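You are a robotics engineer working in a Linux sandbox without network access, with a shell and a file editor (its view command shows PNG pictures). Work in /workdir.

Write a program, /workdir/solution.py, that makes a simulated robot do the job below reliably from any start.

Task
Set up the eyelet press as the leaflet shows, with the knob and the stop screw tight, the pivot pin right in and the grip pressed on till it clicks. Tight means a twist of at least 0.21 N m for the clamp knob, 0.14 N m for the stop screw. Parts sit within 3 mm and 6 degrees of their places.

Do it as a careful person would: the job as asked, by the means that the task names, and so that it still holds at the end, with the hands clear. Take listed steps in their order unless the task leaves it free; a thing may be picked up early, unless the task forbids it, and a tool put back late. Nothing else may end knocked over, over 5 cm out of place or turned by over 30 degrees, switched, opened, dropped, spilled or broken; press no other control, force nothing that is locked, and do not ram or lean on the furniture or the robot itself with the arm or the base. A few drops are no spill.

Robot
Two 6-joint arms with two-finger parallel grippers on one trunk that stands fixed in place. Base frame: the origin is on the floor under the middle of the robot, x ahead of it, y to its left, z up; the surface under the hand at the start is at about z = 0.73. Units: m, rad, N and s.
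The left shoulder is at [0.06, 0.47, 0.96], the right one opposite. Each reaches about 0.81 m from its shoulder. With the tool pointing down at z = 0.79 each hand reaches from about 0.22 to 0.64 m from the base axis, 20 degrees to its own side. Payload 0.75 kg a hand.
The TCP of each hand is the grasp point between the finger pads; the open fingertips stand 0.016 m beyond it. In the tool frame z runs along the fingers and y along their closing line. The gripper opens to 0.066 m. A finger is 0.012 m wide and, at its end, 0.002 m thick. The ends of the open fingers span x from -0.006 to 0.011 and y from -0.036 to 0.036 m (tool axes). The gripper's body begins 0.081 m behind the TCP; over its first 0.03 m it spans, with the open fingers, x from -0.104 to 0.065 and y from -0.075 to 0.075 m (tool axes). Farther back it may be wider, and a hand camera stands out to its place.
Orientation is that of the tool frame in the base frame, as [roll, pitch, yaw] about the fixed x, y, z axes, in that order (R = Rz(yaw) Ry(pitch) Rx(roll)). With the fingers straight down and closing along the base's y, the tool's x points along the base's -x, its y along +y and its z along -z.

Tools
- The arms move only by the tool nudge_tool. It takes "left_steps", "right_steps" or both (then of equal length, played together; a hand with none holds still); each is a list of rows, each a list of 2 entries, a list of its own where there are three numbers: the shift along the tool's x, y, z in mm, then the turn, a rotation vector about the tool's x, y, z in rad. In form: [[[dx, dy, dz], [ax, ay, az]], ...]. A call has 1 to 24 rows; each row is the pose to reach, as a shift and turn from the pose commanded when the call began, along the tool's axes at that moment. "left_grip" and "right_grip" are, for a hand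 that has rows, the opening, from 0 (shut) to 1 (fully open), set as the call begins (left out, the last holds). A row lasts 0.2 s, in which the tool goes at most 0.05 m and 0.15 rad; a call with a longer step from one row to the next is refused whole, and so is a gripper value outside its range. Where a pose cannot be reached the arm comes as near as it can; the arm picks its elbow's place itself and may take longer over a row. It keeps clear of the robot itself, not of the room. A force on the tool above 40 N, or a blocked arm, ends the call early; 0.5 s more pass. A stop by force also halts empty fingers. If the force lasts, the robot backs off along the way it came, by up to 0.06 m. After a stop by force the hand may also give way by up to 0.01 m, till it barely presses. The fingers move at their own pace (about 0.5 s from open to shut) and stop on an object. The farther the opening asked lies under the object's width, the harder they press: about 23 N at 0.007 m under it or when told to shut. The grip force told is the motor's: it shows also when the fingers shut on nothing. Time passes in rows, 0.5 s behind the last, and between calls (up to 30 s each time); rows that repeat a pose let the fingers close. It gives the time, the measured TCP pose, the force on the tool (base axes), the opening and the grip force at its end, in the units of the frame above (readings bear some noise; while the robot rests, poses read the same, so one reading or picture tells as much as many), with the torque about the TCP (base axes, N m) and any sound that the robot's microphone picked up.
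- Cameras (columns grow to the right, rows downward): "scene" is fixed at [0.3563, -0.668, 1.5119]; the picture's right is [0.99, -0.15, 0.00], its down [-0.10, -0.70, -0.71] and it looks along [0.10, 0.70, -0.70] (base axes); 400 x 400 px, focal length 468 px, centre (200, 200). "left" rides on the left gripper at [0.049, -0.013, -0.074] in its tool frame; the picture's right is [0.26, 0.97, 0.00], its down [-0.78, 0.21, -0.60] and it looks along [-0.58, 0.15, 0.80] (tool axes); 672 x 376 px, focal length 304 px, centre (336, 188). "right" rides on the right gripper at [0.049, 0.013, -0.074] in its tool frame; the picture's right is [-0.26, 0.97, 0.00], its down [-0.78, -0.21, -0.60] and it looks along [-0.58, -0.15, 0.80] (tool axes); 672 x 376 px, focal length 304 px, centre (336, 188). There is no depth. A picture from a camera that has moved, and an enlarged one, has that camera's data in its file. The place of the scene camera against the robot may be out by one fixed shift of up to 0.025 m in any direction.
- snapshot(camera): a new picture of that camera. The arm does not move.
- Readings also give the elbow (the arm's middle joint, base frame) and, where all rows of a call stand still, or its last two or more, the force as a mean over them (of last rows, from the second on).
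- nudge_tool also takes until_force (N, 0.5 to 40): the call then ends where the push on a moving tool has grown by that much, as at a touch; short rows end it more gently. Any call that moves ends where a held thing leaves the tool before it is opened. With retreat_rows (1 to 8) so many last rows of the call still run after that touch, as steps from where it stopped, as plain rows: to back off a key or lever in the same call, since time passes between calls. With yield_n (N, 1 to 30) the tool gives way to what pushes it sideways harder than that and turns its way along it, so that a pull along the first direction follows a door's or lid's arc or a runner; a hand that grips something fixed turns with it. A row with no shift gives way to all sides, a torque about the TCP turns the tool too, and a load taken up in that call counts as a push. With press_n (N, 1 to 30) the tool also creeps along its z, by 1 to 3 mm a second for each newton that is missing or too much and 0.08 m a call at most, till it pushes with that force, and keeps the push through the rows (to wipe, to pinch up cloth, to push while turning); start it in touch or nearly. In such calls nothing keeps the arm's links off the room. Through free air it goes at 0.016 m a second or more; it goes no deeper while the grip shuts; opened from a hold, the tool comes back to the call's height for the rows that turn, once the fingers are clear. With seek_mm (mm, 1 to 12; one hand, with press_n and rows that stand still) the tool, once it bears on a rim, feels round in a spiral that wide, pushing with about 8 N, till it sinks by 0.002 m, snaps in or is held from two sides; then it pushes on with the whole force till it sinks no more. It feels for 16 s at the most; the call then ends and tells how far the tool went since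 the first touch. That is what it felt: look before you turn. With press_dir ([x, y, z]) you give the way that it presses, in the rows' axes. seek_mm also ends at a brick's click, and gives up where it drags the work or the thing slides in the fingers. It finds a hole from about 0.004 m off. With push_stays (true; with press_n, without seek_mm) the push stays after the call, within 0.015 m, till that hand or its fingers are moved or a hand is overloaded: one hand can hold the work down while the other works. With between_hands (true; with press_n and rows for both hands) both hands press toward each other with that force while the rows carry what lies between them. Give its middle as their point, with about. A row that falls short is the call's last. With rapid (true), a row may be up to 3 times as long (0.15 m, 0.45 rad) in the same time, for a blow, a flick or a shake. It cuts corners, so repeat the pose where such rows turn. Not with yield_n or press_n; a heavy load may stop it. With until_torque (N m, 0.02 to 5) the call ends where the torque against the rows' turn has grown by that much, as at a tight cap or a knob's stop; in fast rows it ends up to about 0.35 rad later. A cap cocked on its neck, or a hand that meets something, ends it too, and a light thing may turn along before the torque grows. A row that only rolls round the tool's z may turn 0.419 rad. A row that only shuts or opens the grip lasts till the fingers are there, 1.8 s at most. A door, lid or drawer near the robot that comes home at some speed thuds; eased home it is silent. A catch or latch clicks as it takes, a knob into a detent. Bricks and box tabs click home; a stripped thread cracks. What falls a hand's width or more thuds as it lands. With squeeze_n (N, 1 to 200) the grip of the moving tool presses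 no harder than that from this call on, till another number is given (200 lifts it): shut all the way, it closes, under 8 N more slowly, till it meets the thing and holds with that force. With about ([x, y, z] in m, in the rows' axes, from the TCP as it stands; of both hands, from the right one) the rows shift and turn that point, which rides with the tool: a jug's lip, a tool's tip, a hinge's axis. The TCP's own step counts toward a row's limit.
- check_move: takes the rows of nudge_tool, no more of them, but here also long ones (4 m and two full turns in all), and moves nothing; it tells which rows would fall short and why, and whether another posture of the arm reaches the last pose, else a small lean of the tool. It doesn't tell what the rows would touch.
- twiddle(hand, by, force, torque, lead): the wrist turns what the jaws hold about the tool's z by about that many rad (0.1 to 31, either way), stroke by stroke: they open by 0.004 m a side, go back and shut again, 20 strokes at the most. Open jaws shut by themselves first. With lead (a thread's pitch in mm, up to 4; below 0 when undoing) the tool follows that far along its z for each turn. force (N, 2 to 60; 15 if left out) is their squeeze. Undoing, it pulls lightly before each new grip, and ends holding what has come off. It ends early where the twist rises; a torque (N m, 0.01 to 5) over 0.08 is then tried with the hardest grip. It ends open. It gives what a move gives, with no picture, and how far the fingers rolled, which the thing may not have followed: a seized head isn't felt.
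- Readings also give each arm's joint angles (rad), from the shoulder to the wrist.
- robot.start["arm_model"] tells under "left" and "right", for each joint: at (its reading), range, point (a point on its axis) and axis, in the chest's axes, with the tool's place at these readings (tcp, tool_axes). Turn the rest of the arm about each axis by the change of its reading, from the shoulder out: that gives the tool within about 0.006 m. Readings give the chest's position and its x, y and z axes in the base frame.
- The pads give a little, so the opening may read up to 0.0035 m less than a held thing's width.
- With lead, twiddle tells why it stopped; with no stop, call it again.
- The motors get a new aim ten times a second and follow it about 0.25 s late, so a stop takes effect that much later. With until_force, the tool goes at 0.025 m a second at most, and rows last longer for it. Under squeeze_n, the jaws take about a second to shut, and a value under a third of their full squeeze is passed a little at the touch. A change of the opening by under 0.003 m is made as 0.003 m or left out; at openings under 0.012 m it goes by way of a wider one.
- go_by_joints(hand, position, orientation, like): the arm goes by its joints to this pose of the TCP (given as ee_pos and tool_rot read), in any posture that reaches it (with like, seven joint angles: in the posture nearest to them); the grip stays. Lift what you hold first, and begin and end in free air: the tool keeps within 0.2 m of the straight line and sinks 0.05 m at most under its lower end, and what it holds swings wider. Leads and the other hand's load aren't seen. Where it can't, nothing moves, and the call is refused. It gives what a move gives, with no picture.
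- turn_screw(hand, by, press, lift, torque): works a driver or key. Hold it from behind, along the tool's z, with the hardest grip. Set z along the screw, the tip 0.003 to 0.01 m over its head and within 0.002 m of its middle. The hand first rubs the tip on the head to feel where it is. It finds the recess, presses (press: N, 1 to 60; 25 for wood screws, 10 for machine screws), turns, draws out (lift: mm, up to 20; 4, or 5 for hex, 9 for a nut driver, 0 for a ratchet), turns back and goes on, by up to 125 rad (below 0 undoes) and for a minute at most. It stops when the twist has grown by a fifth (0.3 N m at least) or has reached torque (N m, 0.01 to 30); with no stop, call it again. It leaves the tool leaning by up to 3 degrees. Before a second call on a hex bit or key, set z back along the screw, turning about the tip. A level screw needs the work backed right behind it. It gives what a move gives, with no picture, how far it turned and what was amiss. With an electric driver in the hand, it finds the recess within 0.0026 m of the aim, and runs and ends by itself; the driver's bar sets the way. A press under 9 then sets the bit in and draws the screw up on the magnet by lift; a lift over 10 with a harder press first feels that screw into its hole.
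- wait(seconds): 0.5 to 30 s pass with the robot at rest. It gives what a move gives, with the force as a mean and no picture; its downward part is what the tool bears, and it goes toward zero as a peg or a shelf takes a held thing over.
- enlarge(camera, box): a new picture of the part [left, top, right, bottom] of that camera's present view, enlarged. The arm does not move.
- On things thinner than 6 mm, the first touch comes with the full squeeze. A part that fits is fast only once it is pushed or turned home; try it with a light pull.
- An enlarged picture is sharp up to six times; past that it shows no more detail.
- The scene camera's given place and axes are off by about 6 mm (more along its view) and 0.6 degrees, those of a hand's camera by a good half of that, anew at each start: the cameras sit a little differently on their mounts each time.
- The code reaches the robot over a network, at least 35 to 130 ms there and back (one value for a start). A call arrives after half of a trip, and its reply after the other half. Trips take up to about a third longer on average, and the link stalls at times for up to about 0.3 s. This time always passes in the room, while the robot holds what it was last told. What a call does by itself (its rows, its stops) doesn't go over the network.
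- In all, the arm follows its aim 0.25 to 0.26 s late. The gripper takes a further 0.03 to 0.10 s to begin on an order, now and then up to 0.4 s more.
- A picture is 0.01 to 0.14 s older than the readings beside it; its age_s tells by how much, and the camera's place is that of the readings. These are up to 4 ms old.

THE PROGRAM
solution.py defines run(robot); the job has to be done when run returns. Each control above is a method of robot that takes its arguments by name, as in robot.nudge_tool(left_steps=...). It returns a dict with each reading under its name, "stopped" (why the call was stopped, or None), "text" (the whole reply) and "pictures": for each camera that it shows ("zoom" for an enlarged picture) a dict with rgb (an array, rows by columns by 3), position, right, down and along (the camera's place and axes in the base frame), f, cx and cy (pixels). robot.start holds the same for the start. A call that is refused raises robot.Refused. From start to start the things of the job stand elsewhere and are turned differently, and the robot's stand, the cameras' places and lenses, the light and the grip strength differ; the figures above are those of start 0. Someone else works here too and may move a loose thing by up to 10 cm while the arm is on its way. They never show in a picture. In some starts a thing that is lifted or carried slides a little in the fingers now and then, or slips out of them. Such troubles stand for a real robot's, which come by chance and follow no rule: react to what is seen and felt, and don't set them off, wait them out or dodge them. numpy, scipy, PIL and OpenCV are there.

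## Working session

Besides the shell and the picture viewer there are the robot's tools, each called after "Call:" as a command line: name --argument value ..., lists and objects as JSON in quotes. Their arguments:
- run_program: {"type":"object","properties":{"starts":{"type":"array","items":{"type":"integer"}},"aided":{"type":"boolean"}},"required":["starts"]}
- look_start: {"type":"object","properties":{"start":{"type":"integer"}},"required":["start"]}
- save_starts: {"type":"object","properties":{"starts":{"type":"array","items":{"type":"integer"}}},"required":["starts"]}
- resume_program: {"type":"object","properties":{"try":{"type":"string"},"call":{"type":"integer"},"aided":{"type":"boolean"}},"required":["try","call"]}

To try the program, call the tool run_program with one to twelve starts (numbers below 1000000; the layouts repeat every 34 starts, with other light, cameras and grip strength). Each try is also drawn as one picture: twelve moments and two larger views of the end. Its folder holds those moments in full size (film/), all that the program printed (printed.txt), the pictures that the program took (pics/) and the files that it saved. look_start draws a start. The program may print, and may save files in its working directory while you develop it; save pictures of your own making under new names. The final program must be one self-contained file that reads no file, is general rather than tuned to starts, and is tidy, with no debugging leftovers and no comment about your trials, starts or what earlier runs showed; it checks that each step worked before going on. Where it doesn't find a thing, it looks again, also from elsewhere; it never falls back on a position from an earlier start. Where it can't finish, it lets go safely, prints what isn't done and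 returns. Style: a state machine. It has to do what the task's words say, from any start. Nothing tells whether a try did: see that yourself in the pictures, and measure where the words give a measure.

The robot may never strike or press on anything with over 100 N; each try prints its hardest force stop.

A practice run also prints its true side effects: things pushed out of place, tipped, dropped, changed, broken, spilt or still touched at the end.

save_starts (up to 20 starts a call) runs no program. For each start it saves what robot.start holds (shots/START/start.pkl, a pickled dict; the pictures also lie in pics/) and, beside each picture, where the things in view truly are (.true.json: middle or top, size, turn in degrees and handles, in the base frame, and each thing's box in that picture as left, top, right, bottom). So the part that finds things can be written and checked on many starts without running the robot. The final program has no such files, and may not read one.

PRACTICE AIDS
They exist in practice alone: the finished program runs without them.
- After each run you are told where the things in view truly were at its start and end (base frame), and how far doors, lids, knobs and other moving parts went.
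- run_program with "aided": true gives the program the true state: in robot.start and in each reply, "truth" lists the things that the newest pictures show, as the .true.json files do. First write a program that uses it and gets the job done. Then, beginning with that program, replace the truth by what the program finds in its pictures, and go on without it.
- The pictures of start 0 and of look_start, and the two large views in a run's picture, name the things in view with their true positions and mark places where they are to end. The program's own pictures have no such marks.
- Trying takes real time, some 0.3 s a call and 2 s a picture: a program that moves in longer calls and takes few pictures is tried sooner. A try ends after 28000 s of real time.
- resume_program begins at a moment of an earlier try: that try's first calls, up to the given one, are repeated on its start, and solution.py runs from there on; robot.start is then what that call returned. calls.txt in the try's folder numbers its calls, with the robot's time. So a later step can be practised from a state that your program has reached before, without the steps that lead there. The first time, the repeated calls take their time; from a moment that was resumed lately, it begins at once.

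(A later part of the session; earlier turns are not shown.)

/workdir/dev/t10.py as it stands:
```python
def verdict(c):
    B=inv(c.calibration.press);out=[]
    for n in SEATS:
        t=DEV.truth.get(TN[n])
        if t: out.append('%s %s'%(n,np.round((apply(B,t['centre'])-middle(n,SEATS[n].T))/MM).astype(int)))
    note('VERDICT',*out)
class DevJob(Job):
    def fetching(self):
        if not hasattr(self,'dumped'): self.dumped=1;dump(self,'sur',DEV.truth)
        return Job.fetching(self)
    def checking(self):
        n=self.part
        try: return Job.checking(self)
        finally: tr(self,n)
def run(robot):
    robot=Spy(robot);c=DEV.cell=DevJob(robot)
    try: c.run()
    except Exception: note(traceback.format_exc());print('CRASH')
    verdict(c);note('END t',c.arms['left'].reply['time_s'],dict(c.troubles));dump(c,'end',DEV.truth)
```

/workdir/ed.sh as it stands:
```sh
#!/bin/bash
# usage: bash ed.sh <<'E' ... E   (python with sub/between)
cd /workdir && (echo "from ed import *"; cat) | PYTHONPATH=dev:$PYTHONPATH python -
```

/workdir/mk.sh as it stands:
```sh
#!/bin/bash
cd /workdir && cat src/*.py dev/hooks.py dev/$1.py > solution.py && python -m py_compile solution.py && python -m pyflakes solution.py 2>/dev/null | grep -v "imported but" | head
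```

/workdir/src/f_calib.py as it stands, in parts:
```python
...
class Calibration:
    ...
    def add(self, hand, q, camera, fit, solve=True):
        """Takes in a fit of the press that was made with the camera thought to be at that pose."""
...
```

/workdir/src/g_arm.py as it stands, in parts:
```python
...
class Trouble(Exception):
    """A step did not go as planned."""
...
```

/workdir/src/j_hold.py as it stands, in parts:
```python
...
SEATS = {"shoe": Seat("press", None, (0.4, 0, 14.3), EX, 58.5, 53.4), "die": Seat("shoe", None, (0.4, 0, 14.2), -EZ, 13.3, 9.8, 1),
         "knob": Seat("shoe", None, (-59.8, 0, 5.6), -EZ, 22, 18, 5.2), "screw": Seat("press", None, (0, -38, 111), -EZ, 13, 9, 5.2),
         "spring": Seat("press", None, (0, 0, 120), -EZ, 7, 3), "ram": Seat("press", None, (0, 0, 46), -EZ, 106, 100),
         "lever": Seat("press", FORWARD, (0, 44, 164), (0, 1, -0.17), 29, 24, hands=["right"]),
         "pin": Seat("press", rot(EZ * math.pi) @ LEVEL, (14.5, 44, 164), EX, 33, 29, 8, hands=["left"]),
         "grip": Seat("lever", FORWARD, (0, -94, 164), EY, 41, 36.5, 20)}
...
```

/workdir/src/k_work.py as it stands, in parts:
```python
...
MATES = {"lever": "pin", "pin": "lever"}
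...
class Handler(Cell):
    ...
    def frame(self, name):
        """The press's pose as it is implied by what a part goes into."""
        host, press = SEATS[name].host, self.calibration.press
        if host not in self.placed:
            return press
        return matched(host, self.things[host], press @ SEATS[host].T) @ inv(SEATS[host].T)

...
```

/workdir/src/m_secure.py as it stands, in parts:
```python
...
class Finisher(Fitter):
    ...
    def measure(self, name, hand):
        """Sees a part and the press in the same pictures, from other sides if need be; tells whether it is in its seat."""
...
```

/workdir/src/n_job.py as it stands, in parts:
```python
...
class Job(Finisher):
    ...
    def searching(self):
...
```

```bash
cd /workdir && cat src/i_sight.py
```

```text
# ----------------------------------------------------------------- looking

MIDDLE = np.array([0.46, 0.02, BENCH_Z])
ZONES = ("unknown", "clutter", "backdrop", "leaflet")


def camera_pose(picture):
    axes = np.c_[picture["right"], picture["down"], picture["along"]]
    return pose(Rotation.from_matrix(axes).as_matrix(), picture["position"])


def nearer_hand(point):
    return "left" if point[1] > 0 else "right"


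class Cell:
    """The two arms, and what is known about the things before them."""

    def __init__(self, robot):
        self.robot, self.calibration = robot, Calibration()
        self.arms = {hand: Arm(robot, hand, self.calibration) for hand in HANDS}
        self.things, self.certainty, self.held, self.neutral = {}, {}, {}, {}
        self.rng, self.dead_ends, self.steadying, self.way_out = np.random.default_rng(0), [], None, {}

    def obstacles(self, without=()):
        known = dict(self.things)
        if self.calibration.press is None:
            known["unknown"] = pose(None, MIDDLE)
        else:
            known["press"] = self.calibration.press
        return [(SHAPES[name], T) for name, T in known.items() if name not in without]

    def held_points(self, hand):
        if hand not in self.held:
            return None
        name, T = self.held[hand]
        return apply(T, SHAPES[name].P[::len(SHAPES[name].P) // 120])

    def body(self, hand):
        return body_balls(hand, self.arms[hand].angles(), self.arms[hand].width, self.held_points(hand))

    def space(self, hand):
        width = self.arms[hand].width if hand in self.held else max(self.arms[hand].width, self.arms[hand].opening)
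        return Space(hand, self.obstacles(), width, self.held_points(hand), self.body(OTHER[hand]))

    def withdraw(self, hand):
        """Goes what is left of the straight way out of a tight spot, with the fingers open unless they carry a part."""
        if hand in self.way_out:
            arm, (T, shift, opening) = self.arms[hand], self.way_out.pop(hand)
            if hand not in self.held and arm.told < opening:
                arm.relax()
                arm.grip(opening)
            left = norm(shift) - gap(T, arm.tool())[0] @ unit(shift)
            if left > 0.004:
                arm.line(shifted(arm.tool(), unit(shift) * left), pace=0.01, free=False)

    def travel(self, hand, q, margin=0.025):
        """Takes an arm to a posture through free space."""
        self.withdraw(hand)
        path = None if q is None else self.space(hand).route(self.arms[hand].angles(), q, margin)
        if path is None:
            raise Trouble("the " + hand + " arm finds no free way")
        self.arms[hand].follow(path)

    def waiting(self, hand):
        """A posture out of the other arm's way; a hand that carries something stays low over the bench."""
        for z, x in itertools.product((0.08, 0.12, 0.18) * (hand in self.held), (-0.08, -0.02, -0.14)):
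            spot = apply(self.calibration.press, (x, -0.27 * SIDE[hand], z))
            q = inverse(hand, pose(tool_axes(heading(spot - SHOULDER[hand]), 0.15), spot))
            if comfortable(q) and self.space(hand).room(q) > 0.025:
                return q
        return PARKED

    def park(self, hand):
        if hand != self.steadying and norm(self.arms[hand].angles() - self.waiting(hand)) > 0.2:
            self.travel(hand, self.waiting(hand))

    def look(self, hand, point=None, radius=0.05):
        """A picture from a hand's camera, enlarged round a point if one is given."""
        arm = self.arms[hand]
        if point is None:
            picture = self.robot.snapshot(camera=hand)["pictures"][hand]
        else:
            lens = self.robot.start["pictures"][hand]
            size, c = np.array(lens["rgb"].shape[1::-1]), apply(inv(arm.camera()), point)
            depth = max(c[2], 0.02)
            span = np.rint(size * np.clip(2 * radius * lens["f"] / depth / size[1], 1 / 6, 1))
            corner = np.clip(np.rint(np.array([lens["cx"], lens["cy"]]) + lens["f"] * c[:2] / depth - span / 2), 0, size - span)
            picture = self.robot.enlarge(camera=hand, box=np.r_[corner, corner + span].astype(int).tolist())["pictures"]["zoom"]
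        arm.read_pose(camera_pose(picture) @ inv(CAMERA[hand]))
        return View(picture, arm.camera(), [(jaws_shape(arm.width), inv(self.calibration.mount[hand]))])

    def screens(self, hand, without=()):
        """Everything that may stand between a hand's camera and what it looks at."""
        other = self.arms[OTHER[hand]]
        held = [(SHAPES[name], self.arms[h].tool() @ T) for h, (name, T) in self.held.items() if name not in without]
        solid = self.obstacles(tuple(without) + ZONES)
        return solid + held + [(jaws_shape(other.width), other.tool()), (SHAPES["palm"], other.tool())]

    def vantage(self, hand, point, distance, side=EZ, firmness=3.0, without=(), room=0.035):
        """A posture from which the hand's camera sees a point, as nearly as may be from that side."""
        mount, here, options = self.calibration.mount[hand], self.arms[hand].angles(), []
        gaze = unit((0.5 * SIDE[hand], -0.3, 1) if hand in self.held else (0, -0.22, 1))
        for _ in range(1500):
            R = tool_axes(heading(point - SHOULDER[hand]) + self.rng.uniform(-1.7, 1.7), self.rng.uniform(-0.6, 1.6))
            R = R @ rot(EZ * self.rng.normal() * 0.8)
            sight, stretch = R @ mount[:3, :3] @ gaze, self.rng.uniform(-0.1, 0.9) ** 3
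            q = inverse(hand, pose(R, point - R @ mount[:3, 3] - sight * distance * (1 + stretch)))
            if comfortable(q, 0.05):
                options.append((firmness * norm(sight + unit(side)) + 2 * stretch + 0.25 * norm(q - here), q))
        space, screens = self.space(hand), self.screens(hand, without) + [STAND]
        around = point + np.vstack([np.eye(3), -np.eye(3)[:2]]) * 0.006
        for _, q in sorted(options, key=lambda option: option[0]):
            eye = (forward(hand, q) @ mount)[:3, 3]
            if space.room(q) > room and not any(s.hides(apply(inv(T), around), apply(inv(T), eye), 0).any() for s, T in screens):
                return q
        return None

    def visit(self, hand, *args, **options):
        """Takes a hand to a vantage, with empty fingers open so that they hide little; tells whether there was one."""
        self.withdraw(hand)
        if hand not in self.held:
            self.arms[hand].opening = OPEN
        q = self.vantage(hand, *args, **options)
        if q is not None:
            self.travel(hand, q)
        return q is not None

    def measure_mount(self, hand, views):
        """Finds where the camera sits on the hand from how it sees the fingers."""
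        jaws = jaws_shape(self.arms[hand].width)
        views = [view.moved(CAMERA[hand], ()) for view in views]
        starts = [pose(None, d) for d in itertools.product(np.arange(-10, 11, 2) * MM, repeat=3)]
        starts = best_of([(views[-1].match(jaws, T, blur=4), T) for T in starts], 8)
        fit = max((fit_edges(jaws, T, views[-2:], spread(0.008, 0.005), (), (7, 4, 2), UPRIGHT, 200) for T in starts),
                  key=lambda f: f.support)
        fit = fit_edges(jaws, fit.T, views, spread(0.008, 0.006), (), (2, 1.5, 1), UPRIGHT)
        if fit.support > 0.45:
            self.calibration.mount[hand] = inv(fit.T) @ CAMERA[hand]
            self.calibration.mount_seen[hand] = (self.calibration.mount[hand], spread(0.0003, 0.004))
        note("mount", hand, fit.support, fit.T[:3, 3] / MM)

    def search_press(self, hand, view):
        """Tries the press on each large blue patch of a picture."""
        press, fits = SHAPES["press"], [Fit(UPRIGHT)]
        _, red, yellow = tints(cv2.blur(view.rgb, (3, 3)), self.neutral[hand])
        for centre, _ in blobs((red < -0.2) & (yellow < -0.08), 250)[:3]:
            spot, guesses = view.on_level(centre, BENCH_Z + 0.045), []
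            if norm(spot - MIDDLE) < 0.45:
                for yaw in np.arange(-64, 73, 8) * DEG:
                    R = rot(EZ * yaw)
                    guesses.append(slid(view, press, pose(R, spot - R @ (-0.005, 0.025, 0.045)), 30))
                fits += [fit_edges(press, T, [view], spread(0.02, 0.08), (), (8, 6, 4, 3, 2, 1.5, 1), most=400)
                         for T in best_of(guesses, 5)]
        return max(fits, key=lambda f: f.support * min(1, f.count / 200))

    def sight_press(self, hand, views, rough=False):
        """Fits the press in pictures taken from one posture and so corrects the calibration and the pictures' pose."""
        arm, press, T = self.arms[hand], SHAPES["press"], self.calibration.press
        others = self.screens(hand, ["press"])
        fit = fit_edges(press, T, views[:1], spread(0.003, 0.012), others, (5, 3, 2), most=400)
        if rough or fit.support < 0.55:
            eye, axis = views[0].T[:3, 3], views[0].T[:3, 2]
            guesses = [slid(views[0], press, shifted(turned(T, axis * roll * DEG, eye), axis * depth), 55 if rough else 25, others, 2.5)
                       for roll in ((-7.5, -5, -2.5, 0, 2.5, 5, 7.5) if rough else (0,)) for depth in (-0.01, 0, 0.01)]
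            fit = max([fit] + [fit_edges(press, G, views[:1], spread(0.02, 0.08), others, (8, 6, 4, 3, 2), most=400)
                               for G in best_of(guesses, 4 if rough else 2)], key=lambda f: f.support)
        fit = fit_edges(press, fit.T, views, spread(0.005, 0.03), others, (2.5, 1.5, 1))
        good = fit.support > 0.5 and fit.count > 100
        note("press", hand, fit.support, fit.count, (apply(fit.T, (0, 0, 0.08)) - apply(T, (0, 0, 0.08))) / MM)
        show("press", views[0], [(press, fit.T)], others, not good)
        if good:
            self.calibration.add(hand, arm.q, views[0].T, fit)
            for view in views:
                view.T = arm.camera()
        return good

    def find_press(self, hand):
        """Looks down on the bench from high up until the press is made out."""
        views = []
        for x, y in ((0, 0), (0, -0.15), (0, 0.15), (-0.1, 0), (0.08, 0)):
            spot = MIDDLE + (x, y, 0) if self.calibration.press is None else self.calibration.press[:3, 3] + (x / 2, y / 2, 0)
            if self.visit(hand, spot, 0.44, (-0.35, -0.15 * SIDE[hand], 1), without=["press"]):
                views.append(self.look(hand))
                self.neutral[hand] = bench_colour(views[-1])
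                self.measure_mount(hand, views[-2:])
                view = views[-1].moved(self.arms[hand].camera(), [(jaws_shape(OPEN), inv(self.calibration.mount[hand]))])
                fit = self.search_press(hand, view)
                note("search", hand, fit.support, fit.count)
                show("search", view, [(SHAPES["press"], fit.T)])
                if fit.support > 0.52 and fit.count > 150:
                    self.calibration.add(hand, self.arms[hand].q, view.T, fit)
                    return
        raise Trouble("the press was not found")

    def calibrate(self, hand):
        """Views the press from several sides, from afar at first; gives the pictures."""
        seen, views = 0, []
        for distance, side in ((0.4, (-0.8, 0.5, 1)), (0.36, (0, 0.6, 1)), (0.33, (-0.7, -0.3, 1)), (0.28, (-0.1, 0, 1)),
                               (0.26, (-0.2, 1.2, 1)), (0.24, (-1.2, 0.8, 1)), (0.24, (-1.1, -0.3, 1))):
            spot = apply(self.calibration.press, (-0.01, 0.01, 0.07))
            if self.visit(hand, spot, distance, np.multiply(side, (1, -SIDE[hand], 1)), without=["press"], room=0.045):
                views.append(self.look(hand))
                seen += self.sight_press(hand, views[-1:], rough=seen < 3)
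        if seen < 4:
            raise Trouble("the " + hand + " camera does not make out the press")
        self.measure_mount(hand, views[-5:])
        self.calibration.solve()
        return views

    def roam(self, centre, spread_by):
        """Yields hands and their pictures, each aimed at the part of the bench that has been seen least so far."""
        cells = np.array([(x, y, BENCH_Z + 0.018) for x in np.arange(0.16, 0.76, 0.02) for y in np.arange(-0.56, 0.62, 0.02)])
        local = apply(inv(self.calibration.press), cells)
        cells = cells[on_workplace(local) & (SHAPES["press"].distance(local) > 0)]
        want = np.exp(-0.5 * (np.linalg.norm((cells - centre)[:, :2], axis=1) / spread_by) ** 2)
        near = np.exp(-0.5 * (cdist(cells, cells) / 0.07) ** 2).astype(np.float32)
        while True:
            k = (near @ want).argmax()
            hand = nearer_hand(cells[k] + self.rng.uniform(-0.04, 0.04))
            self.park(OTHER[hand])
            away = unit((cells[k] - self.calibration.press[:3, 3]) * (1, 1, 0))
            want *= 1 - 0.3 * near[k]
            if self.visit(hand, cells[k], 0.34, EZ + 0.2 * away + self.rng.normal(size=3) * 0.15, without=SHAPES):
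                view = self.look(hand)
                close = np.linalg.norm(cells - view.T[:3, 3], axis=1) < 0.47
                want[close & view.open_to(cells, self.screens(hand, self.things) + [STAND], 0.004)] *= 0.15
                yield hand, view

    def record(self, name, fit):
        """Keeps a sight of a resting thing, joined with the last one and set down on what it lies on."""
        fit = Fit(fit.T, loosened(fit.info, 0.0003, 0.004), fit.support, fit.count)
        if name in self.things and name in self.certainty:
            fit = fused(fit, Fit(self.things[name], loosened(self.certainty[name], 0.001, 0.008)))
        T, centre = fit.T, middle(name, fit.T)
        for axis in T[:3, :3].T[::-1][:3 if name in ("shoe", "lever") + BOARDS else 1]:
            square = EZ * np.sign(axis[2]) if abs(axis[2]) > 0.7 else unit(axis * (1, 1, 0))
            turn = swing(axis, square)
            if norm(turn) < (8 * DEG if abs(axis[2]) > 0.7 and name in TURNED else 2 * DEG):
                T = turned(T, turn, centre)
                if abs(axis[2]) > 0.7:
                    break
        fall = floor_under(centre, self.obstacles([name])) - lowest(name, T)
        cover = np.linalg.inv(fit.info)
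        if abs(fall) < 0.002 + min(2 * math.sqrt(cover[2, 2]), 0.004) or name in BOARDS:
            T = shifted(T, cover[:3, 2] / (cover[2, 2] + 0.0002 ** 2) * fall)
        note("record", name, merit(fit), middle(name, T) / MM, T[:3, 2], fall / MM)
        self.things[name], self.certainty[name] = T, fit.info

    def credit(self, hand, name, fit, view):
        """The merit of a fit: less where things do not usually lie, none if it has the wrong colour or is inside another thing."""
        centre, low, others = middle(name, fit.T), lowest(name, fit.T), self.obstacles((name,) + ZONES)
        share = colour_share(name, fit.T, view, self.neutral[hand])
        clash = name not in BOARDS and any(shape.distance(apply(inv(T), [centre]))[0] < 0 for shape, T in others
                                           if shape not in map(SHAPES.get, BOARDS))
        aloft = min(abs(low - BENCH_Z), abs(low - floor_under(centre, others))) > 0.0045 and name not in BOARDS + tuple(STOWED)
        beyond = any(SHAPES[zone].distance(apply(inv(self.things[zone]), [centre]))[0] < 0 for zone in ("backdrop", "leaflet"))
        note("try", name, merit(fit), fit.count, share, clash, aloft, beyond, centre / MM, (low - BENCH_Z) / MM)
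        if clash or share < (0.2 if name == "pin" else 0.4) or not -0.016 < low - BENCH_Z < 0.045:
            return 0.0
        return merit(fit) - 0.08 * aloft - 0.08 * beyond - 0.03 * (name == "die")

    def leads(self, hand, view, name):
        """Pixels of a picture where something that is not yet known might be that thing."""
        press, found = self.calibration.press, []
        if TINTS[name] is not STEEL:
            known = self.screens(hand, () if name in BOARDS else BOARDS + ("press",))
            mask = tinted(name, cv2.blur(view.rgb, (3, 3)), self.neutral[hand]) & ~view.fingers() & ~view.cover(known, 2)
            mask &= darker(view) if name in ("knob", "grip", "shoe") else True
            area = (SHAPES[name].radius * view.f / (view.T[2, 3] - BENCH_Z)) ** 2
            found = [uv for uv, size in blobs(mask, 0.12 * area, 5) if size < 6 * area]
        if TINTS[name] is STEEL or name in ("shoe", "knob"):
            found += list(oddities(view, self.screens(hand), press)[:5])
        spots = [view.on_level(uv, BENCH_Z + 0.015) for uv in found]
        return [spot for spot in spots if on_workplace(apply(inv(press), spot)) and norm(spot - view.T[:3, 3]) < 0.55][:7]

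    def scan(self, hand, view, names):
        """Searches a picture for things, enlarging the small ones; gives (name, fit) pairs, the likeliest first."""
        others, enlarged, found = self.screens(hand), [], []
        for name in names:
            radius = SHAPES[name].radius
            for spot in self.leads(hand, view, name):
                if sum(norm(spot - place) < 0.015 for tried, place in self.dead_ends if tried == name) > 1:
                    continue
                close = view if radius > 0.03 else next((v for place, v in enlarged if norm(place - spot) < 0.01), None)
                if close is None:
                    close = self.look(hand, spot, 0.045)
                    enlarged.append((spot, close))
                fit = recognise(name, close, close.project(spot)[0], min(radius, 0.09), others)
                show(name + "_try", close, [(SHAPES[name], fit.T)], others)
                credit = self.credit(hand, name, fit, close)
                if credit > 0.4:
                    found.append((credit, (name, fit)))
                if credit > 0.6:
                    break
                self.dead_ends.append((name, spot))
        return best_of(found, 12)

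    def confirm(self, name, fit):
        """Goes to where a thing seemed to be and recognises it afresh."""
        shape, spot = SHAPES[name], middle(name, fit.T)
        hand = nearer_hand(spot)
        self.park(OTHER[hand])
        for _ in range(2):
            side = EZ + (0.3 if name in BOARDS else 0.7) * unit((SHOULDER[hand] - spot) * (1, 1, 0))
            if not self.visit(hand, spot, 0.2 + 1.4 * shape.radius, side, without=BOARDS + ("shoe",)):
                return False
            view, others = self.look(hand, spot, shape.radius * 1.3 + 0.02), self.screens(hand)
            rivals = [n for n in next((kin for kin in (BOARDS, ("die", "knob")) if name in kin), [name]) if n not in self.things]
            fits = {n: recognise(n, view, view.project(spot)[0], 0.012 + shape.radius * 0.6, others, [fit.T] * (n == name))
                    for n in rivals}
            credit, name = max((self.credit(hand, n, fits[n], view), n) for n in rivals)
            fit, spot = fits[name], middle(name, fits[name].T)
            show(name + "_conf", view, [(SHAPES[name], fit.T)], others)
            if credit < 0.43:
                return False
            if credit > 0.54 and view.open_to(apply(fit.T, SHAPES[name].P[::20])).mean() > 0.75:
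                self.record(name, fit)
                for part, (board, T) in STOWED.items():
                    if board == name:
                        self.things.setdefault(part, self.things[name] @ T)
                return True
        return False

    def survey(self, names, centre, spread_by, views=14):
        """Looks about the bench, first round a centre, until the things are found; gives those that were not."""
        self.dead_ends = []
        pictures = itertools.islice(self.roam(centre, spread_by), views)
        while missing := [name for name in names if name not in self.things]:
            hand, view = next(pictures, (None, None))
            if view is None:
                break
            show("survey", view)
            for name, fit in self.scan(hand, view, missing):
                if name not in self.things:
                    self.confirm(name, fit)
        return missing

    def in_sight(self, hand, name):
        x, y, z = apply(inv(self.arms[hand].camera()), middle(name, self.things[name]))
        return abs(x) < 0.95 * z and abs(y) < 0.52 * z

    def sharpen(self, hand, name):
        """Looks closely at a resting thing; tells whether it is still about where it was."""
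        shape, T, others = SHAPES[name], self.things[name], self.screens(hand, [name])
        view = self.look(hand, middle(name, T), shape.radius + 0.018)
        rough = view.crop(middle(name, T), shape.radius + 0.02, 2200)
        starts = [spun(T, a * DEG) for a in SPINS.get(name, (0,))]
        fits = []
        for start in starts + [slid(rough, shape, S, 18, others)[1] for S in starts]:
            start = fit_edges(shape, start, [rough], looseness(name, start, 0.003, 0.002, 0.03), others, (4, 3, 2), most=300).T
            fits.append(fit_edges(shape, start, [view], looseness(name, start, 0.003, 0.002, 0.03), others, (3, 2, 1.3)))
        fit = max(fits, key=lambda f: merit(f) - 5 * norm(middle(name, f.T) - middle(name, T)))
        if merit(fit) < 0.62 and not (name in STOWED and merit(fit) > 0.45):
            again = recognise(name, view, view.project(middle(name, T))[0], 0.02, others)
            if merit(again) > merit(fit) + 0.07 and self.credit(hand, name, again, view) > 0.5:
                fit = again
        show("sharp_" + name, view, [(shape, fit.T)], others)
        if merit(fit) > 0.42:
            self.record(name, fit)
        return merit(fit) > 0.42

    def inspect(self, hand, view=None):
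        """Measures how a part sits in the fingers; tells whether it was made out there."""
        arm, (name, held) = self.arms[hand], self.held[hand]
        shape = SHAPES[name]
        view = view or self.look(hand, middle(name, arm.tool() @ held), shape.radius + 0.014)
        tool, others = arm.tool(), self.screens(hand, [name])

        def refit(T, widths):
            prior = spread((0.003, 0.0006, 0.003), (0.03, 0.2, 0.03), tool[:3, :3])
            spin = np.r_[0, 0, 0, T[:3, 2]] * (0.6 if name in SPINS else 0.1 * (name == "lever"))
            prior = np.linalg.inv(np.linalg.inv(prior) + np.outer(spin, spin))
            return fit_edges(shape, T, [view], pinned(prior, T, apply(tool, PINCH)), others, widths, most=400)

        T = tool @ held
        fit = max((refit(T, widths) for widths in ((12, 7, 4, 2.5, 2), (4, 2.5, 2))), key=merit)
        if merit(fit) < 0.6:
            rough = view.crop(apply(tool, PINCH), 2 * shape.radius + 0.01, 2500)
            starts = [turned(T, tool[:3, 1] * a * DEG, apply(tool, PINCH)) for a in range(-90, 91, 5)]
            starts = best_of([slid(rough, shape, S, 20, others) for S in starts], 5)
            again = max((refit(S, (7, 4, 2.5, 2)) for S in starts), key=merit)
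            fit = again if merit(again) > merit(fit) + 0.03 else fit
        now = inv(tool) @ fit.T
        note("inspect", name, merit(fit), fit.count, (middle(name, now) - middle(name, held)) / MM, swing(held[:3, 2], now[:3, 2]) / DEG, arm.width / MM)
        show("held_" + name, view, [(shape, fit.T)], others)
        if merit(fit) > 0.35:
            self.held[hand], self.certainty[name] = (name, now), fit.info
        return merit(fit) > 0.35
```

```bash
cd /workdir && grep -n -i "leaflet" src/*.py | head -20 && grep -n -A8 '"leaflet"' src/c_models.py | head -30 && cat src/j_hold.py
```

```text
src/c_models.py:214:    """Room to keep out of: boxes, and wedges (x, y0, y1) that lean back from a line on the bench as a leaflet does."""
src/c_models.py:227:          "leaflet": boxes_shape(slopes=[(-3, -235, 235)]),
src/h_find.py:168:def leaflet_pose(views, press):
src/h_find.py:169:    """Where the leaflet stands: its foot is the longest straight step from the bench to something paler behind the press."""
src/h_find.py:185:    note("leaflet", max(o[0] for o in options), best_of(options, 1)[0][:3, 3] / MM, heading(best_of(options, 1)[0][:3, 0]) / DEG)
src/i_sight.py:6:ZONES = ("unknown", "clutter", "backdrop", "leaflet")
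src/i_sight.py:259:        beyond = any(SHAPES[zone].distance(apply(inv(self.things[zone]), [centre]))[0] < 0 for zone in ("backdrop", "leaflet"))
src/n_job.py:43:        self.things["leaflet"] = leaflet_pose(views, self.calibration.press)
src/n_job.py:53:        """Goes through the parts in the leaflet's order, and at the end checks them all once more."""
227:          "leaflet": boxes_shape(slopes=[(-3, -235, 235)]),
228-          "backdrop": boxes_shape((380, 600, -1200, 1200, 0, 1000), (-320, 300, 500, 1200, 0, 70), (-320, 300, -1200, -440, 0, 70),
229-                                  slopes=[(130, 330, 1200), (130, -1200, -330), (215, -330, 330)]),
230-          "unknown": boxes_shape((-300, 500, -700, 700, 0, 190), (220, 500, -700, 700, 0, 280)),
231-          "clutter": boxes_shape((-450, 500, -700, 700, 0, 125), slopes=[(70, -700, 700)]),
232-          "palm": boxes_shape((-35, 35, -75, 75, -110, -81), (-35, 35, -35, 35, -220, -100), (-110, -35, -30, 30, -150, -90),
233-                              (35, 68, -28, 28, -97, -68))}


# --------------------------------------------------------- choosing a grasp

class Seat:
    """A part's place in the press's frame, what it goes into and which way, and where (mm before the place) it does so."""

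    def __init__(self, host, R, place, way, entry, rim, release=0, hands=HANDS):
        self.host, self.T, self.way, self.hands = host, pose(R, np.multiply(place, MM)), unit(way), hands
        self.entry, self.rim, self.release = entry * MM, rim * MM, release * MM

    def before(self, frame, distance):
        return frame @ shifted(self.T, -self.way * distance)


NOTCH = 7.5
FORWARD = rot(-EZ * 90 * DEG) @ LEVEL
SEATS = {"shoe": Seat("press", None, (0.4, 0, 14.3), EX, 58.5, 53.4), "die": Seat("shoe", None, (0.4, 0, 14.2), -EZ, 13.3, 9.8, 1),
         "knob": Seat("shoe", None, (-59.8, 0, 5.6), -EZ, 22, 18, 5.2), "screw": Seat("press", None, (0, -38, 111), -EZ, 13, 9, 5.2),
         "spring": Seat("press", None, (0, 0, 120), -EZ, 7, 3), "ram": Seat("press", None, (0, 0, 46), -EZ, 106, 100),
         "lever": Seat("press", FORWARD, (0, 44, 164), (0, 1, -0.17), 29, 24, hands=["right"]),
         "pin": Seat("press", rot(EZ * math.pi) @ LEVEL, (14.5, 44, 164), EX, 33, 29, 8, hands=["left"]),
         "grip": Seat("lever", FORWARD, (0, -94, 164), EY, 41, 36.5, 20)}
# Where each part may be pinched: how far along it (mm), its width there (mm), and the cost of that choice.
PINCHES = {"shoe": [(-50, 29.8, 0), (-60, 29.8, 2), (-35, 29.8, 0), (-20, 29.8, 1)],
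           "die": [(15, 22, 0), (17.5, 22, 0.5), (12, 22, 1.5), (4, 12.3, 4)],
           "knob": [(32.5, 27.2, 0), (35.5, 27.2, 1.5), (29, 27.2, 2), (11, 5.4, 7)],
           "screw": [(28, 21.2, 0), (31, 21.2, 2), (15, 10.5, 5)], "spring": [(17, 21.5, 0)],
           "ram": [(105, 26, 0), (70, 13.9, 4)], "lever": [(78, 12.1, 0), (92, 12.1, 3), (82, 15.3, 1), (95, 15.3, 2)],
           "pin": [(39.5, 17.8, 0), (43, 17.8, 1.5)], "grip": [(31, 21.3, 0), (42, 21.3, 2)]}
REARS = {"shoe": pose(rot(-EY * 90 * DEG), (-0.086, 0, 0.005)), "pin": pose(None, (0, 0, 0.047)), "grip": pose(None, (0, 0, 0.064))}
DEPTHS = {"shoe": (13,), "lever": (7, 11.5, 13.5)}


class Hold:
    """A way to hold a part: the part's pose G in the tool's frame, and its width between the fingers.

    A hold that is only planned has to leave some leeway, since it will come out a little differently.
    """

    def __init__(self, G, width, cost=0.0, firm=False, planned=True):
        self.G, self.width, self.cost, self.firm = G, width, cost, firm
        self.slack, self.least = (0.0, 0.001) if planned else (-0.015, -0.0003)


@lru_cache(maxsize=None)
def holds(name):
    """The ways to pinch a part; those that keep its leading end from the hand's camera cost more."""
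    found = []
    for (along, width, cost), lean in itertools.product(PINCHES[name], [*range(-170, 171, 10)] + [-55, 55] * (name == "die")):
        for depth, yaw in itertools.product(DEPTHS.get(name, (7, 11.5)), (0,) if name in TURNED else (0, math.pi)):
            R, pinch = tool_axes(yaw, lean * DEG), np.array([0, 0, along], float)
            if name == "lever":
                R = rot(EZ * 90 * DEG * (width > 13)) @ LEVEL @ R
            if name == "shoe":
                pinch = np.array([along, 0, 3.5 * math.cos(lean * DEG) + 5.6 * abs(math.sin(lean * DEG)) + 2.9])
            G = inv(pose(R, (pinch - R @ (2.2, 0, depth)) * MM))
            balls = hand_balls("left", round(width) + 2)
            if (name in TURNED or abs(lean) <= 70) and (SHAPES[name].distance(apply(inv(G), balls[:, :3])) > balls[:, 3] - 0.0025 * (balls[:, 3] > 0.0025)).all():
                tip = apply(inv(CAMERA["left"]), G[:3, 3] + G[:3, 0] * 0.02 * (name == "shoe"))
                blind = 4 * (abs(tip[1]) > 0.55 * tip[2])
                ideal = 70 if name in ("pin", "grip") else 0
                found.append(Hold(G, width * MM, cost + blind + 0.2 * (depth - 7) + ((abs(lean) - ideal) / 70) ** 2,
                                  cost == 0 and depth == 7 and abs(lean) <= 70))
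    return found


def flipped(T):
    """The spring's pose, end for end."""
    return T @ pose(rot(EX * math.pi), (0, 0, 0.026))


def alike(name, T, step=15):
    """All the poses in which a part looks the same as in T."""
    if name not in TURNED:
        return [T] + [spun(T, math.pi)] * (name == "lever")
    R = rot(EZ * heading(T[:3, 2])) @ rot(EY * math.acos(np.clip(T[2, 2], -1, 1)))
    poses = [pose(R @ rot(EZ * spin * DEG), T[:3, 3]) for spin in np.arange(0, 360, step)]
    return poses + [flipped(P) for P in poses if name == "spring"]


def matched(name, T, like):
    """Of the poses in which a part looks the same as in T, the one nearest to another."""
    if name not in TURNED:
        return min(alike(name, T), key=lambda P: norm(gap(P, like)[1]))
    if name == "spring" and T[:3, 2] @ like[:3, 2] < 0:
        T = flipped(T)
    return pose(rot(swing(like[:3, 2], T[:3, 2])) @ like[:3, :3], T[:3, 3])


def squared(name, G):
    """A round part's pose in the tool's frame, spun so that its y lies along the fingers' closing line."""
    x = unit(np.cross(EY, G[:3, 2]))
    return pose(np.c_[x, np.cross(G[:3, 2], x), G[:3, 2]], G[:3, 3]) if name in TURNED else G


class Place:
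    """A pose P of a part, the shifts by which it gets clear, the hands that may serve it and how far their jaws may slant.

    A part that is let go there comes to rest at the place that it settles to. The rival is where the other arm will be.
    The rolls are the angles by which closing jaws may turn the part about its length.
    """

    def __init__(self, P, exits, hands=HANDS, slant=0.1, seated=False, goal=False, settles=None, rival=None, rolls=(0,)):
        self.P, self.exits, self.hands, self.slant, self.rival, self.rolls = P, exits, hands, slant, rival, rolls
        self.seated, self.goal, self.settles = seated, goal or seated, settles or self


class Stance:
    """The tool's pose T where a hand takes a part from a place or leaves it there."""

    def __init__(self, hand, hold, T, place, roll=0.0):
        self.hand, self.hold, self.T, self.place, self.roll = hand, hold, T, place, roll
        self.q = inverse(hand, T)
        self.cost = strain(self.q, hold.slack) + (0 if place.seated else 8 * T[2, 1] ** 2) + 60 * roll ** 2
        self.checked, self.opening, self.back = False, OPEN, EZ

    def passage(self, space, shifts, width):
        """The worst cost met when the tool is shifted so."""
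        worst, last, slack = 0.0, self.q, self.hold.slack
        for d in shifts:
            q = inverse(self.hand, shifted(self.T, d))
            if not comfortable(q, slack) or np.abs(q - last).max() > 0.8:
                return math.inf
            worst, last = max(worst, space.crowding(q, width, self.hold.least) + strain(q, slack) - strain(self.q, slack)), q
            if worst == math.inf:
                break
        return worst

    def check(self, space):
        """Adds the cost of nearby things, and settles how wide the fingers open and how the empty hand comes and goes."""
        self.checked, space = True, copy.copy(space)
        space.rival = space.rival or self.place.rival
        extra, self.opening = min((space.crowding(self.q, self.hold.width + play, self.hold.least) + cost, self.hold.width + play)
                                  for play, cost in ((0.02, 0), (0.012, 0.5), (0.007, 2)))
        if extra < math.inf:
            ways = [(-self.T[:3, 2], 0), (unit(EZ - self.T[:3, 1] * self.T[2, 1]), 0.7)]
            coming, self.back = min(((self.passage(space, np.outer((0.012, 0.03, 0.06), way), self.opening) + cost, way)
                                     for way, cost in ways), key=lambda option: option[0])
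            stops = [np.zeros(3)] + self.place.exits
            shifts = [d for a, b in zip(stops, stops[1:]) for d in np.linspace(a, b, int(norm(b - a) / 0.025) + 2)]
            extra += (coming + self.passage(space, shifts, self.hold.width)) / 2
        self.cost += extra


def cheapest_chain(name, places, spaces, held=None):
    """The cost and the stances, taking and leaving by turns, that bring a part from the first place, or a hand, to a goal.

    Stances are checked against the surroundings only when they come into question.
    """
    grips = [held] * bool(held) + [(hand, hold) for hand in spaces for hold in holds(name)]
    table = {}
    for i, place in enumerate(places):
        poses = np.array([spun(A, roll) for A in alike(name, place.P) for roll in place.rolls])
        for k, (hand, hold) in enumerate(grips):
            served = hand in place.hands and (place.settles is place or hold.width < 0.014)
            tools = poses[:len(poses) * served] @ inv(hold.G)
            slant = 0.8 if held and k == 0 else place.slant
            fit = np.flatnonzero((tools[:, 2, 2] < (0.2 if place.seated else -0.3)) & (np.abs(tools[:, 2, 1]) < slant))
            table[i, k] = sorted((Stance(hand, hold, tools[n], place, place.rolls[n % len(place.rolls)]) for n in fit),
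                                 key=lambda stance: stance.cost)
    onward = np.array([math.inf if place.goal else 0 for place in places])
    source = [places.index(place.settles) for place in places]
    costs = np.array([[table[i, k][0].cost if table[i, k] else math.inf for k in range(len(grips))] for i in range(len(places))])
    fees = np.array([hold.cost + 7 for _, hold in grips])
    while True:
        in_hand = [np.r_[0, np.full(len(grips) - 1, math.inf)] if held else costs[0] + fees]
        lying = [(in_hand[0] + costs).min(1)]
        for _ in range(3):
            in_hand.append(((lying[-1] + onward)[:, None] + costs[source]).min(0) + fees)
            lying.append((in_hand[-1] + costs).min(1))
        total, moves, place = min((lying[n][i], n, i) for n in range(4) for i in np.flatnonzero(onward))
        if total == math.inf:
            return total, []
        cells = []
        for n in range(moves, -1, -1):
            k = (in_hand[n] + costs[place]).argmin()
            cells.append((place, k))
            place = (lying[n - 1] + onward + costs[source, k]).argmin() if n else 0
            cells += [(source[place], k)] * bool(n or not held)
        cell = next((cell for cell in cells[-1:] + cells if not table[cell][0].checked), None)
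        if cell is None:
            return total, [table[cell][0] for cell in cells[::-1]]
        table[cell][0].check(spaces[grips[cell[1]][0]])
        table[cell].sort(key=lambda stance: stance.cost)
        costs[cell] = table[cell][0].cost


def best_sweep(name, P, spaces):
    """The stances, in clockwise order, of the longest easy stroke that turns a part which stands at P."""
    best = (math.inf, [])
    for hand, hold in [(hand, hold) for hand in spaces for hold in holds(name) if hold.firm]:
        ring = [Stance(hand, hold, A @ inv(hold.G), Place(P, [], seated=True)) for A in alike(name, P, NOTCH)[::-1]]
        costs = [s.cost + spaces[hand].crowding(s.q, hold.width + 0.012) if s.cost < best[0] else math.inf for s in ring]
        for first in range(len(ring)):
            worst = costs[first]
            for n in range(1, 19):
                last, worst = (first + n) % len(ring), max(worst, costs[(first + n) % len(ring)])
                if worst == math.inf or np.abs(ring[last].q - ring[last - 1].q).max() > 0.5:
                    break
                cost = worst + 4 * (1 + hold.G[2, 2]) + 70 / n
                if cost < best[0]:
                    best = (cost, (ring * 2)[first:first + n + 1])
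    return best[1]


def best_poke(name, P, spaces):
    """The easiest stance in which shut fingertips bear on the rear end of a part that sits at P."""
    rear, options = P @ REARS[name], []
    place = Place(rear, [rear[:3, 2] * 0.015], seated=True)
    for hand, lean in itertools.product(spaces, range(-60, 61, 15)):
        R = tool_axes(0, lean * DEG)
        tip = np.array([2.6 + 4.9 * np.sign(lean), 0, 16.2]) * MM
        hold = Hold(inv(pose(R, -R @ tip)), 0)
        for stance in [Stance(hand, hold, A @ inv(hold.G), place) for A in alike("pin", rear)]:
            if stance.cost < math.inf:
                cost = stance.cost + stance.passage(spaces[hand], [np.zeros(3)] + place.exits, 0) + 2 * (lean / 60) ** 2
                options += [(-cost, stance)] * bool(cost < math.inf)
    return next(iter(best_of(options, 1)), None)
```

```bash
cd /workdir && bash ed.sh <<'E'
sub('c_','slopes=[(-3, -235, 235)]','slopes=[(-15, -235, 235)]')
sub('n_','''        for name in names:
            self.searches[name] = 0 if name in self.things else self.searches[name] + 1
        if self.searches[names[0]]:
            self.troubles[self.part] += 2 * (names[0] in (self.part, MATES.get(self.part)))
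            raise Trouble("the " + names[0] + " was not found")
        return self.choosing
''','''        for sought in names:
            self.searches[sought] = 0 if sought in self.things else self.searches[sought] + 1
        if name in self.things:
            return self.choosing
        self.troubles[self.part] += 2 * (name in (self.part, MATES.get(self.part)))
        if name == self.part != "lever" and name in self.last_seen:
            self.things[name] = self.frame(name) @ SEATS[name].T
            self.placed.add(name)
        raise Trouble("the " + name + " was not found")
''')
sub('n_','''    def searching(self):
''','''    def searching(self):
        """Looks for what is missing; a part that got lost and is not on the bench may have dropped into its seat."""
''')
sub('n_','''        self.secured, self.checked, self.doubtful, self.unwanted = set(), set(), set(), set()
''','''        self.secured, self.checked, self.unseen, self.unfelt, self.unwanted = set(), set(), set(), set(), set()
''')
sub('n_','''        name = self.part
        if not self.measure(name, self.hand):
''','''        name = self.part
        self.unseen.discard(name)
        if not self.measure(name, self.hand):
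''')
sub('n_','''                self.doubtful.add(name)
                return self.choosing''','''                self.unseen.add(name)
                return self.choosing''')
sub('n_','''            self.doubtful.discard(self.part)
        elif self.part not in self.doubtful:
            self.doubtful.add(self.part)''','''            self.unfelt.discard(self.part)
        elif self.part not in self.unfelt:
            self.unfelt.add(self.part)''')
sub('n_','self.checked - self.doubtful]','self.checked - self.unseen - self.unfelt]')
E
grep -n doubtful src/*.py dev/hooks.py dev/t10.py; ./mk.sh t10; cat ov.sh rg.sh
```

```text
for d in runs/$1_start${2:-*}; do echo "== $d"; grep -E "TROUBLE|TEXT|Trace|Error|VERDICT|END|DUMP|STOPPED" $d/log.txt | grep -v "torque grew" | cut -c1-${W:-170} | sed 's/  */ /g; s/\[ /[/g' | awk '{k=$0; sub(/^\[[0-9]+\] /,"",k); if(k==p){n++} else {if(n>0)print "   (x" n+1 ")"; n=0; print}; p=k} END{if(n>0)print "   (x" n+1 ")"}'; done
# rg.sh run start from to : log lines between call numbers
awk -v a=$3 -v b=$4 '{n=substr($1,2)+0; if(n>=a&&n<=b)print}' runs/$1_start$2/log.txt | sed "s/  */ /g; s/\[ /[/g; s/ \]/]/g; s/{'foot_top_z': //" | grep -vE "${X:-record| press | near |STATE}" | grep -E "${G:-.}" | cut -c1-${W:-150}
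```

Call:
run_program --starts '[17,2,8,11]' --aided true

```text
start 17: the program ran to its end; ended at 525 s after 178 calls; force stops 0; side effects: none; picture: runs/033_start17/film.png
truly, at the start (base frame, m): die shoe middle [0.242, 0.116, 0.735], turned 52.0 degrees; eyelet die middle [0.419, 0.479, 0.742], turned -79.0 degrees; return spring middle [0.24, 0.051, 0.743], turned -115.0 degrees; press ram middle [0.329, 0.451, 0.797], turned -72.0 degrees; press lever middle [0.452, -0.078, 0.762], turned 134.0 degrees; pivot pin middle [0.39, -0.009, 0.755], turned -101.0 degrees; clamp knob middle [0.426, 0.317, 0.744], turned 51.0 degrees; stop screw middle [0.291, 0.256, 0.741], turned 36.0 degrees; lever grip middle [0.374, -0.113, 0.759], turned -101.0 degrees; lever rest middle [0.411, -0.075, 0.742], turned -101.0 degrees; tooling rack middle [0.279, 0.405, 0.752], turned -72.0 degrees; eyelet press leaflet middle [0.663, 0.163, 0.863], turned -87.0 degrees
truly, at the end (base frame, m): die shoe middle [0.348, 0.108, 0.749], turned -78.0 degrees; eyelet die middle [0.469, 0.516, 0.741], turned -79.0 degrees; return spring middle [0.24, 0.051, 0.743], turned -115.0 degrees; press ram middle [0.329, 0.451, 0.797], turned -72.0 degrees; press lever middle [0.452, -0.078, 0.762], turned 134.0 degrees; pivot pin middle [0.39, -0.009, 0.755], turned -101.0 degrees; clamp knob middle [0.426, 0.317, 0.744], turned 51.0 degrees; stop screw middle [0.291, 0.256, 0.741], turned 36.0 degrees; lever grip middle [0.374, -0.113, 0.759], turned -101.0 degrees; brake ring middle [0.273, 0.649, 0.751], turned -78.0 degrees; small parts board middle [0.24, 0.668, 0.741], turned -78.0 degrees; spring drum middle [0.262, 0.701, 0.746], turned -78.0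 degrees; tooling rack middle [0.279, 0.405, 0.752], turned -72.0 degrees; board cover middle [0.453, -0.463, 0.743], turned 12.0 degrees
Not fitted, or not confirmed: die, knob, screw, spring, ram, lever, pin, grip

start 2: the program ran to its end; ended at 2740 s after 1701 calls; force stops 2, the hardest at 40 N; side effects: none; picture: runs/033_start2/film.png
truly, at the start (base frame, m): die shoe middle [0.395, 0.303, 0.735], turned 63.0 degrees; eyelet die middle [0.383, -0.019, 0.742], turned -58.0 degrees; return spring middle [0.363, 0.175, 0.743], turned -22.0 degrees; press ram middle [0.552, 0.246, 0.797], turned -79.0 degrees; press lever middle [0.532, -0.195, 0.762], turned 171.0 degrees; pivot pin middle [0.441, -0.177, 0.755], turned -64.0 degrees; clamp knob middle [0.624, 0.227, 0.744], turned 103.0 degrees; stop screw middle [0.509, 0.218, 0.753], turned -23.0 degrees; lever grip middle [0.49, -0.27, 0.759], turned -65.0 degrees; tooling rack middle [0.496, 0.207, 0.752], turned -79.0 degrees; lever rest middle [0.497, -0.216, 0.742], turned -64.0 degrees; rewind button middle [0.425, 0.488, 0.747], turned -79.0 degrees
truly, at the end (base frame, m): die shoe middle [0.553, -0.042, 0.749], turned -79.0 degrees; eyelet die middle [0.589, -0.033, 0.762], turned -21.0 degrees; return spring middle [0.363, 0.175, 0.743], turned -22.0 degrees; press ram middle [0.552, 0.246, 0.797], turned -79.0 degrees; press lever middle [0.532, -0.195, 0.762], turned 169.0 degrees; pivot pin middle [0.441, -0.177, 0.755], turned -64.0 degrees; clamp knob middle [0.614, -0.313, 0.74], turned 60.0 degrees; stop screw middle [0.509, 0.218, 0.753], turned -23.0 degrees; lever grip middle [0.49, -0.27, 0.759], turned -65.0 degrees; rewind button middle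 [0.425, 0.488, 0.747], turned -79.0 degrees; spring drum middle [0.472, 0.552, 0.746], turned -79.0 degrees; small parts board middle [0.45, 0.519, 0.741], turned -79.0 degrees; brake ring middle [0.482, 0.5, 0.751], turned -79.0 degrees; lower tape shell middle [0.337, 0.775, 0.74], turned -99.0 degrees
Not fitted, or not confirmed: knob, screw, spring, ram, lever, pin, grip

start 8: the program ran to its end; ended at 2700 s after 1401 calls; force stops 1, the hardest at 40 N; side effects: none; picture: runs/033_start8/film.png
truly, at the start (base frame, m): die shoe middle [0.341, -0.14, 0.735], turned 31.0 degrees; eyelet die middle [0.367, 0.142, 0.742], turned -7.0 degrees; return spring middle [0.271, 0.296, 0.743], turned -27.0 degrees; press ram middle [0.492, 0.338, 0.797], turned -90.0 degrees; press lever middle [0.62, -0.186, 0.762], turned 150.0 degrees; pivot pin middle [0.542, -0.138, 0.755], turned -85.0 degrees; clamp knob middle [0.466, 0.166, 0.744], turned 113.0 degrees; stop screw middle [0.417, 0.395, 0.746], turned 93.0 degrees; lever grip middle [0.555, -0.242, 0.759], turned -85.0 degrees; tooling rack middle [0.43, 0.31, 0.752], turned -90.0 degrees
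truly, at the end (base frame, m): die shoe middle [0.456, 0.017, 0.749], turned 97.0 degrees; eyelet die middle [0.535, -0.08, 0.74], turned -149.0 degrees; press ram middle [0.492, 0.338, 0.797], turned -90.0 degrees; press lever middle [0.62, -0.186, 0.762], turned 149.0 degrees; pivot pin middle [0.542, -0.138, 0.755], turned -85.0 degrees; clamp knob middle [0.429, 0.014, 0.755], turned 144.0 degrees; lever grip middle [0.555, -0.242, 0.759], turned -85.0 degrees; board cover middle [0.515, -0.56, 0.743], turned 7.0 degrees
Not fitted, or not confirmed: die, screw, spring, ram, lever, pin, grip

start 11: the program ran to its end; ended at 1942 s after 746 calls; force stops 0; side effects: none; picture: runs/033_start11/film.png
truly, at the start (base frame, m): die shoe middle [0.54, 0.193, 0.735], turned -179.0 degrees; eyelet die middle [0.374, 0.316, 0.754], turned 103.0 degrees; return spring middle [0.245, 0.222, 0.743], turned -47.0 degrees; press ram middle [0.345, 0.386, 0.797], turned -73.0 degrees; press lever middle [0.454, -0.065, 0.762], turned 149.0 degrees; pivot pin middle [0.378, -0.014, 0.755], turned -86.0 degrees; clamp knob middle [0.533, 0.328, 0.744], turned -93.0 degrees; stop screw middle [0.393, 0.234, 0.741], turned -29.0 degrees; lever grip middle [0.388, -0.119, 0.759], turned -87.0 degrees; lever rest middle [0.415, -0.072, 0.742], turned -86.0 degrees; tooling rack middle [0.293, 0.342, 0.752], turned -73.0 degrees; eyelet press leaflet middle [0.713, 0.087, 0.863], turned -79.0 degrees
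truly, at the end (base frame, m): die shoe middle [0.416, 0.092, 0.749], turned -81.0 degrees; eyelet die middle [0.449, 0.097, 0.756], turned 37.0 degrees; return spring middle [0.449, 0.096, 0.863], turned 49.0 degrees; press ram middle [0.448, 0.097, 0.831], turned -134.0 degrees; press lever middle [0.455, 0.058, 0.894], turned 98.0 degrees; pivot pin middle [0.431, 0.139, 0.894], turned -81.0 degrees; clamp knob middle [0.389, 0.087, 0.755], turned 146.0 degrees; stop screw middle [0.455, 0.06, 0.858], turned -166.0 degrees; lever grip middle [0.469, -0.029, 0.893], turned 11.0 degrees; brake ring middle [0.36, 0.635, 0.751], turned -80.0 degrees; small parts board middle [0.328, 0.655, 0.741], turned -80.0 degrees; tooling rack middle [0.293, 0.342, 0.752], turned -73.0 degrees; board cover middle [0.501, -0.482, 0.743], turned 10.0 degrees
Not fitted, or not confirmed: spring, ram, lever, pin, grip
```

```bash
cd /workdir && W=140 bash ov.sh 033
```

```text
== runs/033_start11
[142] DUMP sur real 157 robot 110
[190] TROUBLE the die is not made out in the fingers 
[722] TEXT ['heard: snap']
[744] TROUBLE the spring is not right in 
[744] TROUBLE there is no way to handle the spring 
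   (x13)
[746] VERDICT shoe [-1 6 -1] die [-1 6 0] knob [-2 5 -1] screw [0 6 0] spring [-1 5 -1] ram [-2 6 -1] lever [0 6 -1] pin [-3 6 -1] 
[746] END t 1820.5 {'shoe': 0.25, 'die': 1.5, 'knob': 0.25, 'screw': 0.25, 'spring': 14.25, 'ram': 0.25, 'lever': 0.5, 'grip': 0.25}
[746] DUMP end real 1234 robot 1025
== runs/033_start17
[74] DUMP sur real 86 robot 70
[119] STOPPED nudge_tool stopped in row 10 (left hand): the held thing left the tool; the commanded pose is now the measured one
[120] TROUBLE the left arm was stopped: stopped in row 10 (left hand): the held thing left the tool; the commanded pose is now the measured 
[136] TROUBLE there is no way to handle the die 
   (x13)
[178] VERDICT shoe [-1 -2 -1] die [167 373 -15] knob [145 187 -12] screw [-59 193 -117] spring [-151 -35 -121] ram [18 338 -35] lever [
[178] END t 525.0 {'shoe': 0.25, 'die': 14.25}
[178] DUMP end real 402 robot 216
== runs/033_start2
[98] DUMP sur real 109 robot 82
[225] TROUBLE the knob is not where it was 
[397] STOPPED nudge_tool stopped in row 4 (right hand): the force on the tool passed its limit at 40 N (the readings are from after the stop
[401] TROUBLE the knob does not go in 
   (x3)
[754] STOPPED nudge_tool stopped in row 6 (right hand): the force on the tool passed its limit at 40 N (the readings are from after the stop
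[832] TROUBLE the knob does not go in 
   (x7)
[1701] VERDICT shoe [4 -4 -1] die [8 -2 6] knob [38 -281 -16] screw [-21 298 -105] spring [-173 246 -120] ram [26 279 -34] lever [
[1701] END t 2687.9 {'shoe': 0.5, 'die': 0.25, 'knob': 14.25}
[1701] DUMP end real 2168 robot 2046
== runs/033_start8
[93] DUMP sur real 127 robot 97
[105] STOPPED nudge_tool stopped in row 23 (right hand): the held thing left the tool; the commanded pose is now the measured one
[105] TEXT ['heard: thud']
[106] TROUBLE the right arm was stopped: stopped in row 23 (right hand): the held thing left the tool; the commanded pose is now the measure
[130] STOPPED nudge_tool stopped in row 8 (left hand): the held thing left the tool; the commanded pose is now the measured one
[131] TROUBLE the left arm was stopped: stopped in row 8 (left hand): the held thing left the tool; the commanded pose is now the measured o
[250] TROUBLE the knob is not where it was 
[397] TROUBLE the knob does not go in 
   (x4)
[932] STOPPED nudge_tool stopped in row 4 (right hand): the force on the tool passed its limit at 40 N (the readings are from after the stop
[958] TROUBLE the knob does not go in 
   (x2)
[1393] TROUBLE the die is not in its seat 
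[1399] TROUBLE there is no way to handle the die 
   (x13)
[1401] VERDICT shoe [-7 -1 -1] die [26 -107 -17] knob [-7 -1 -1] screw [-31 417 -113] spring [-188 299 -121] ram [36 313 -35] lever [
[1401] END t 2640.6 {'shoe': 2.75, 'die': 14.25, 'knob': 9.0}
[1401] DUMP end real 2184 robot 1806
```

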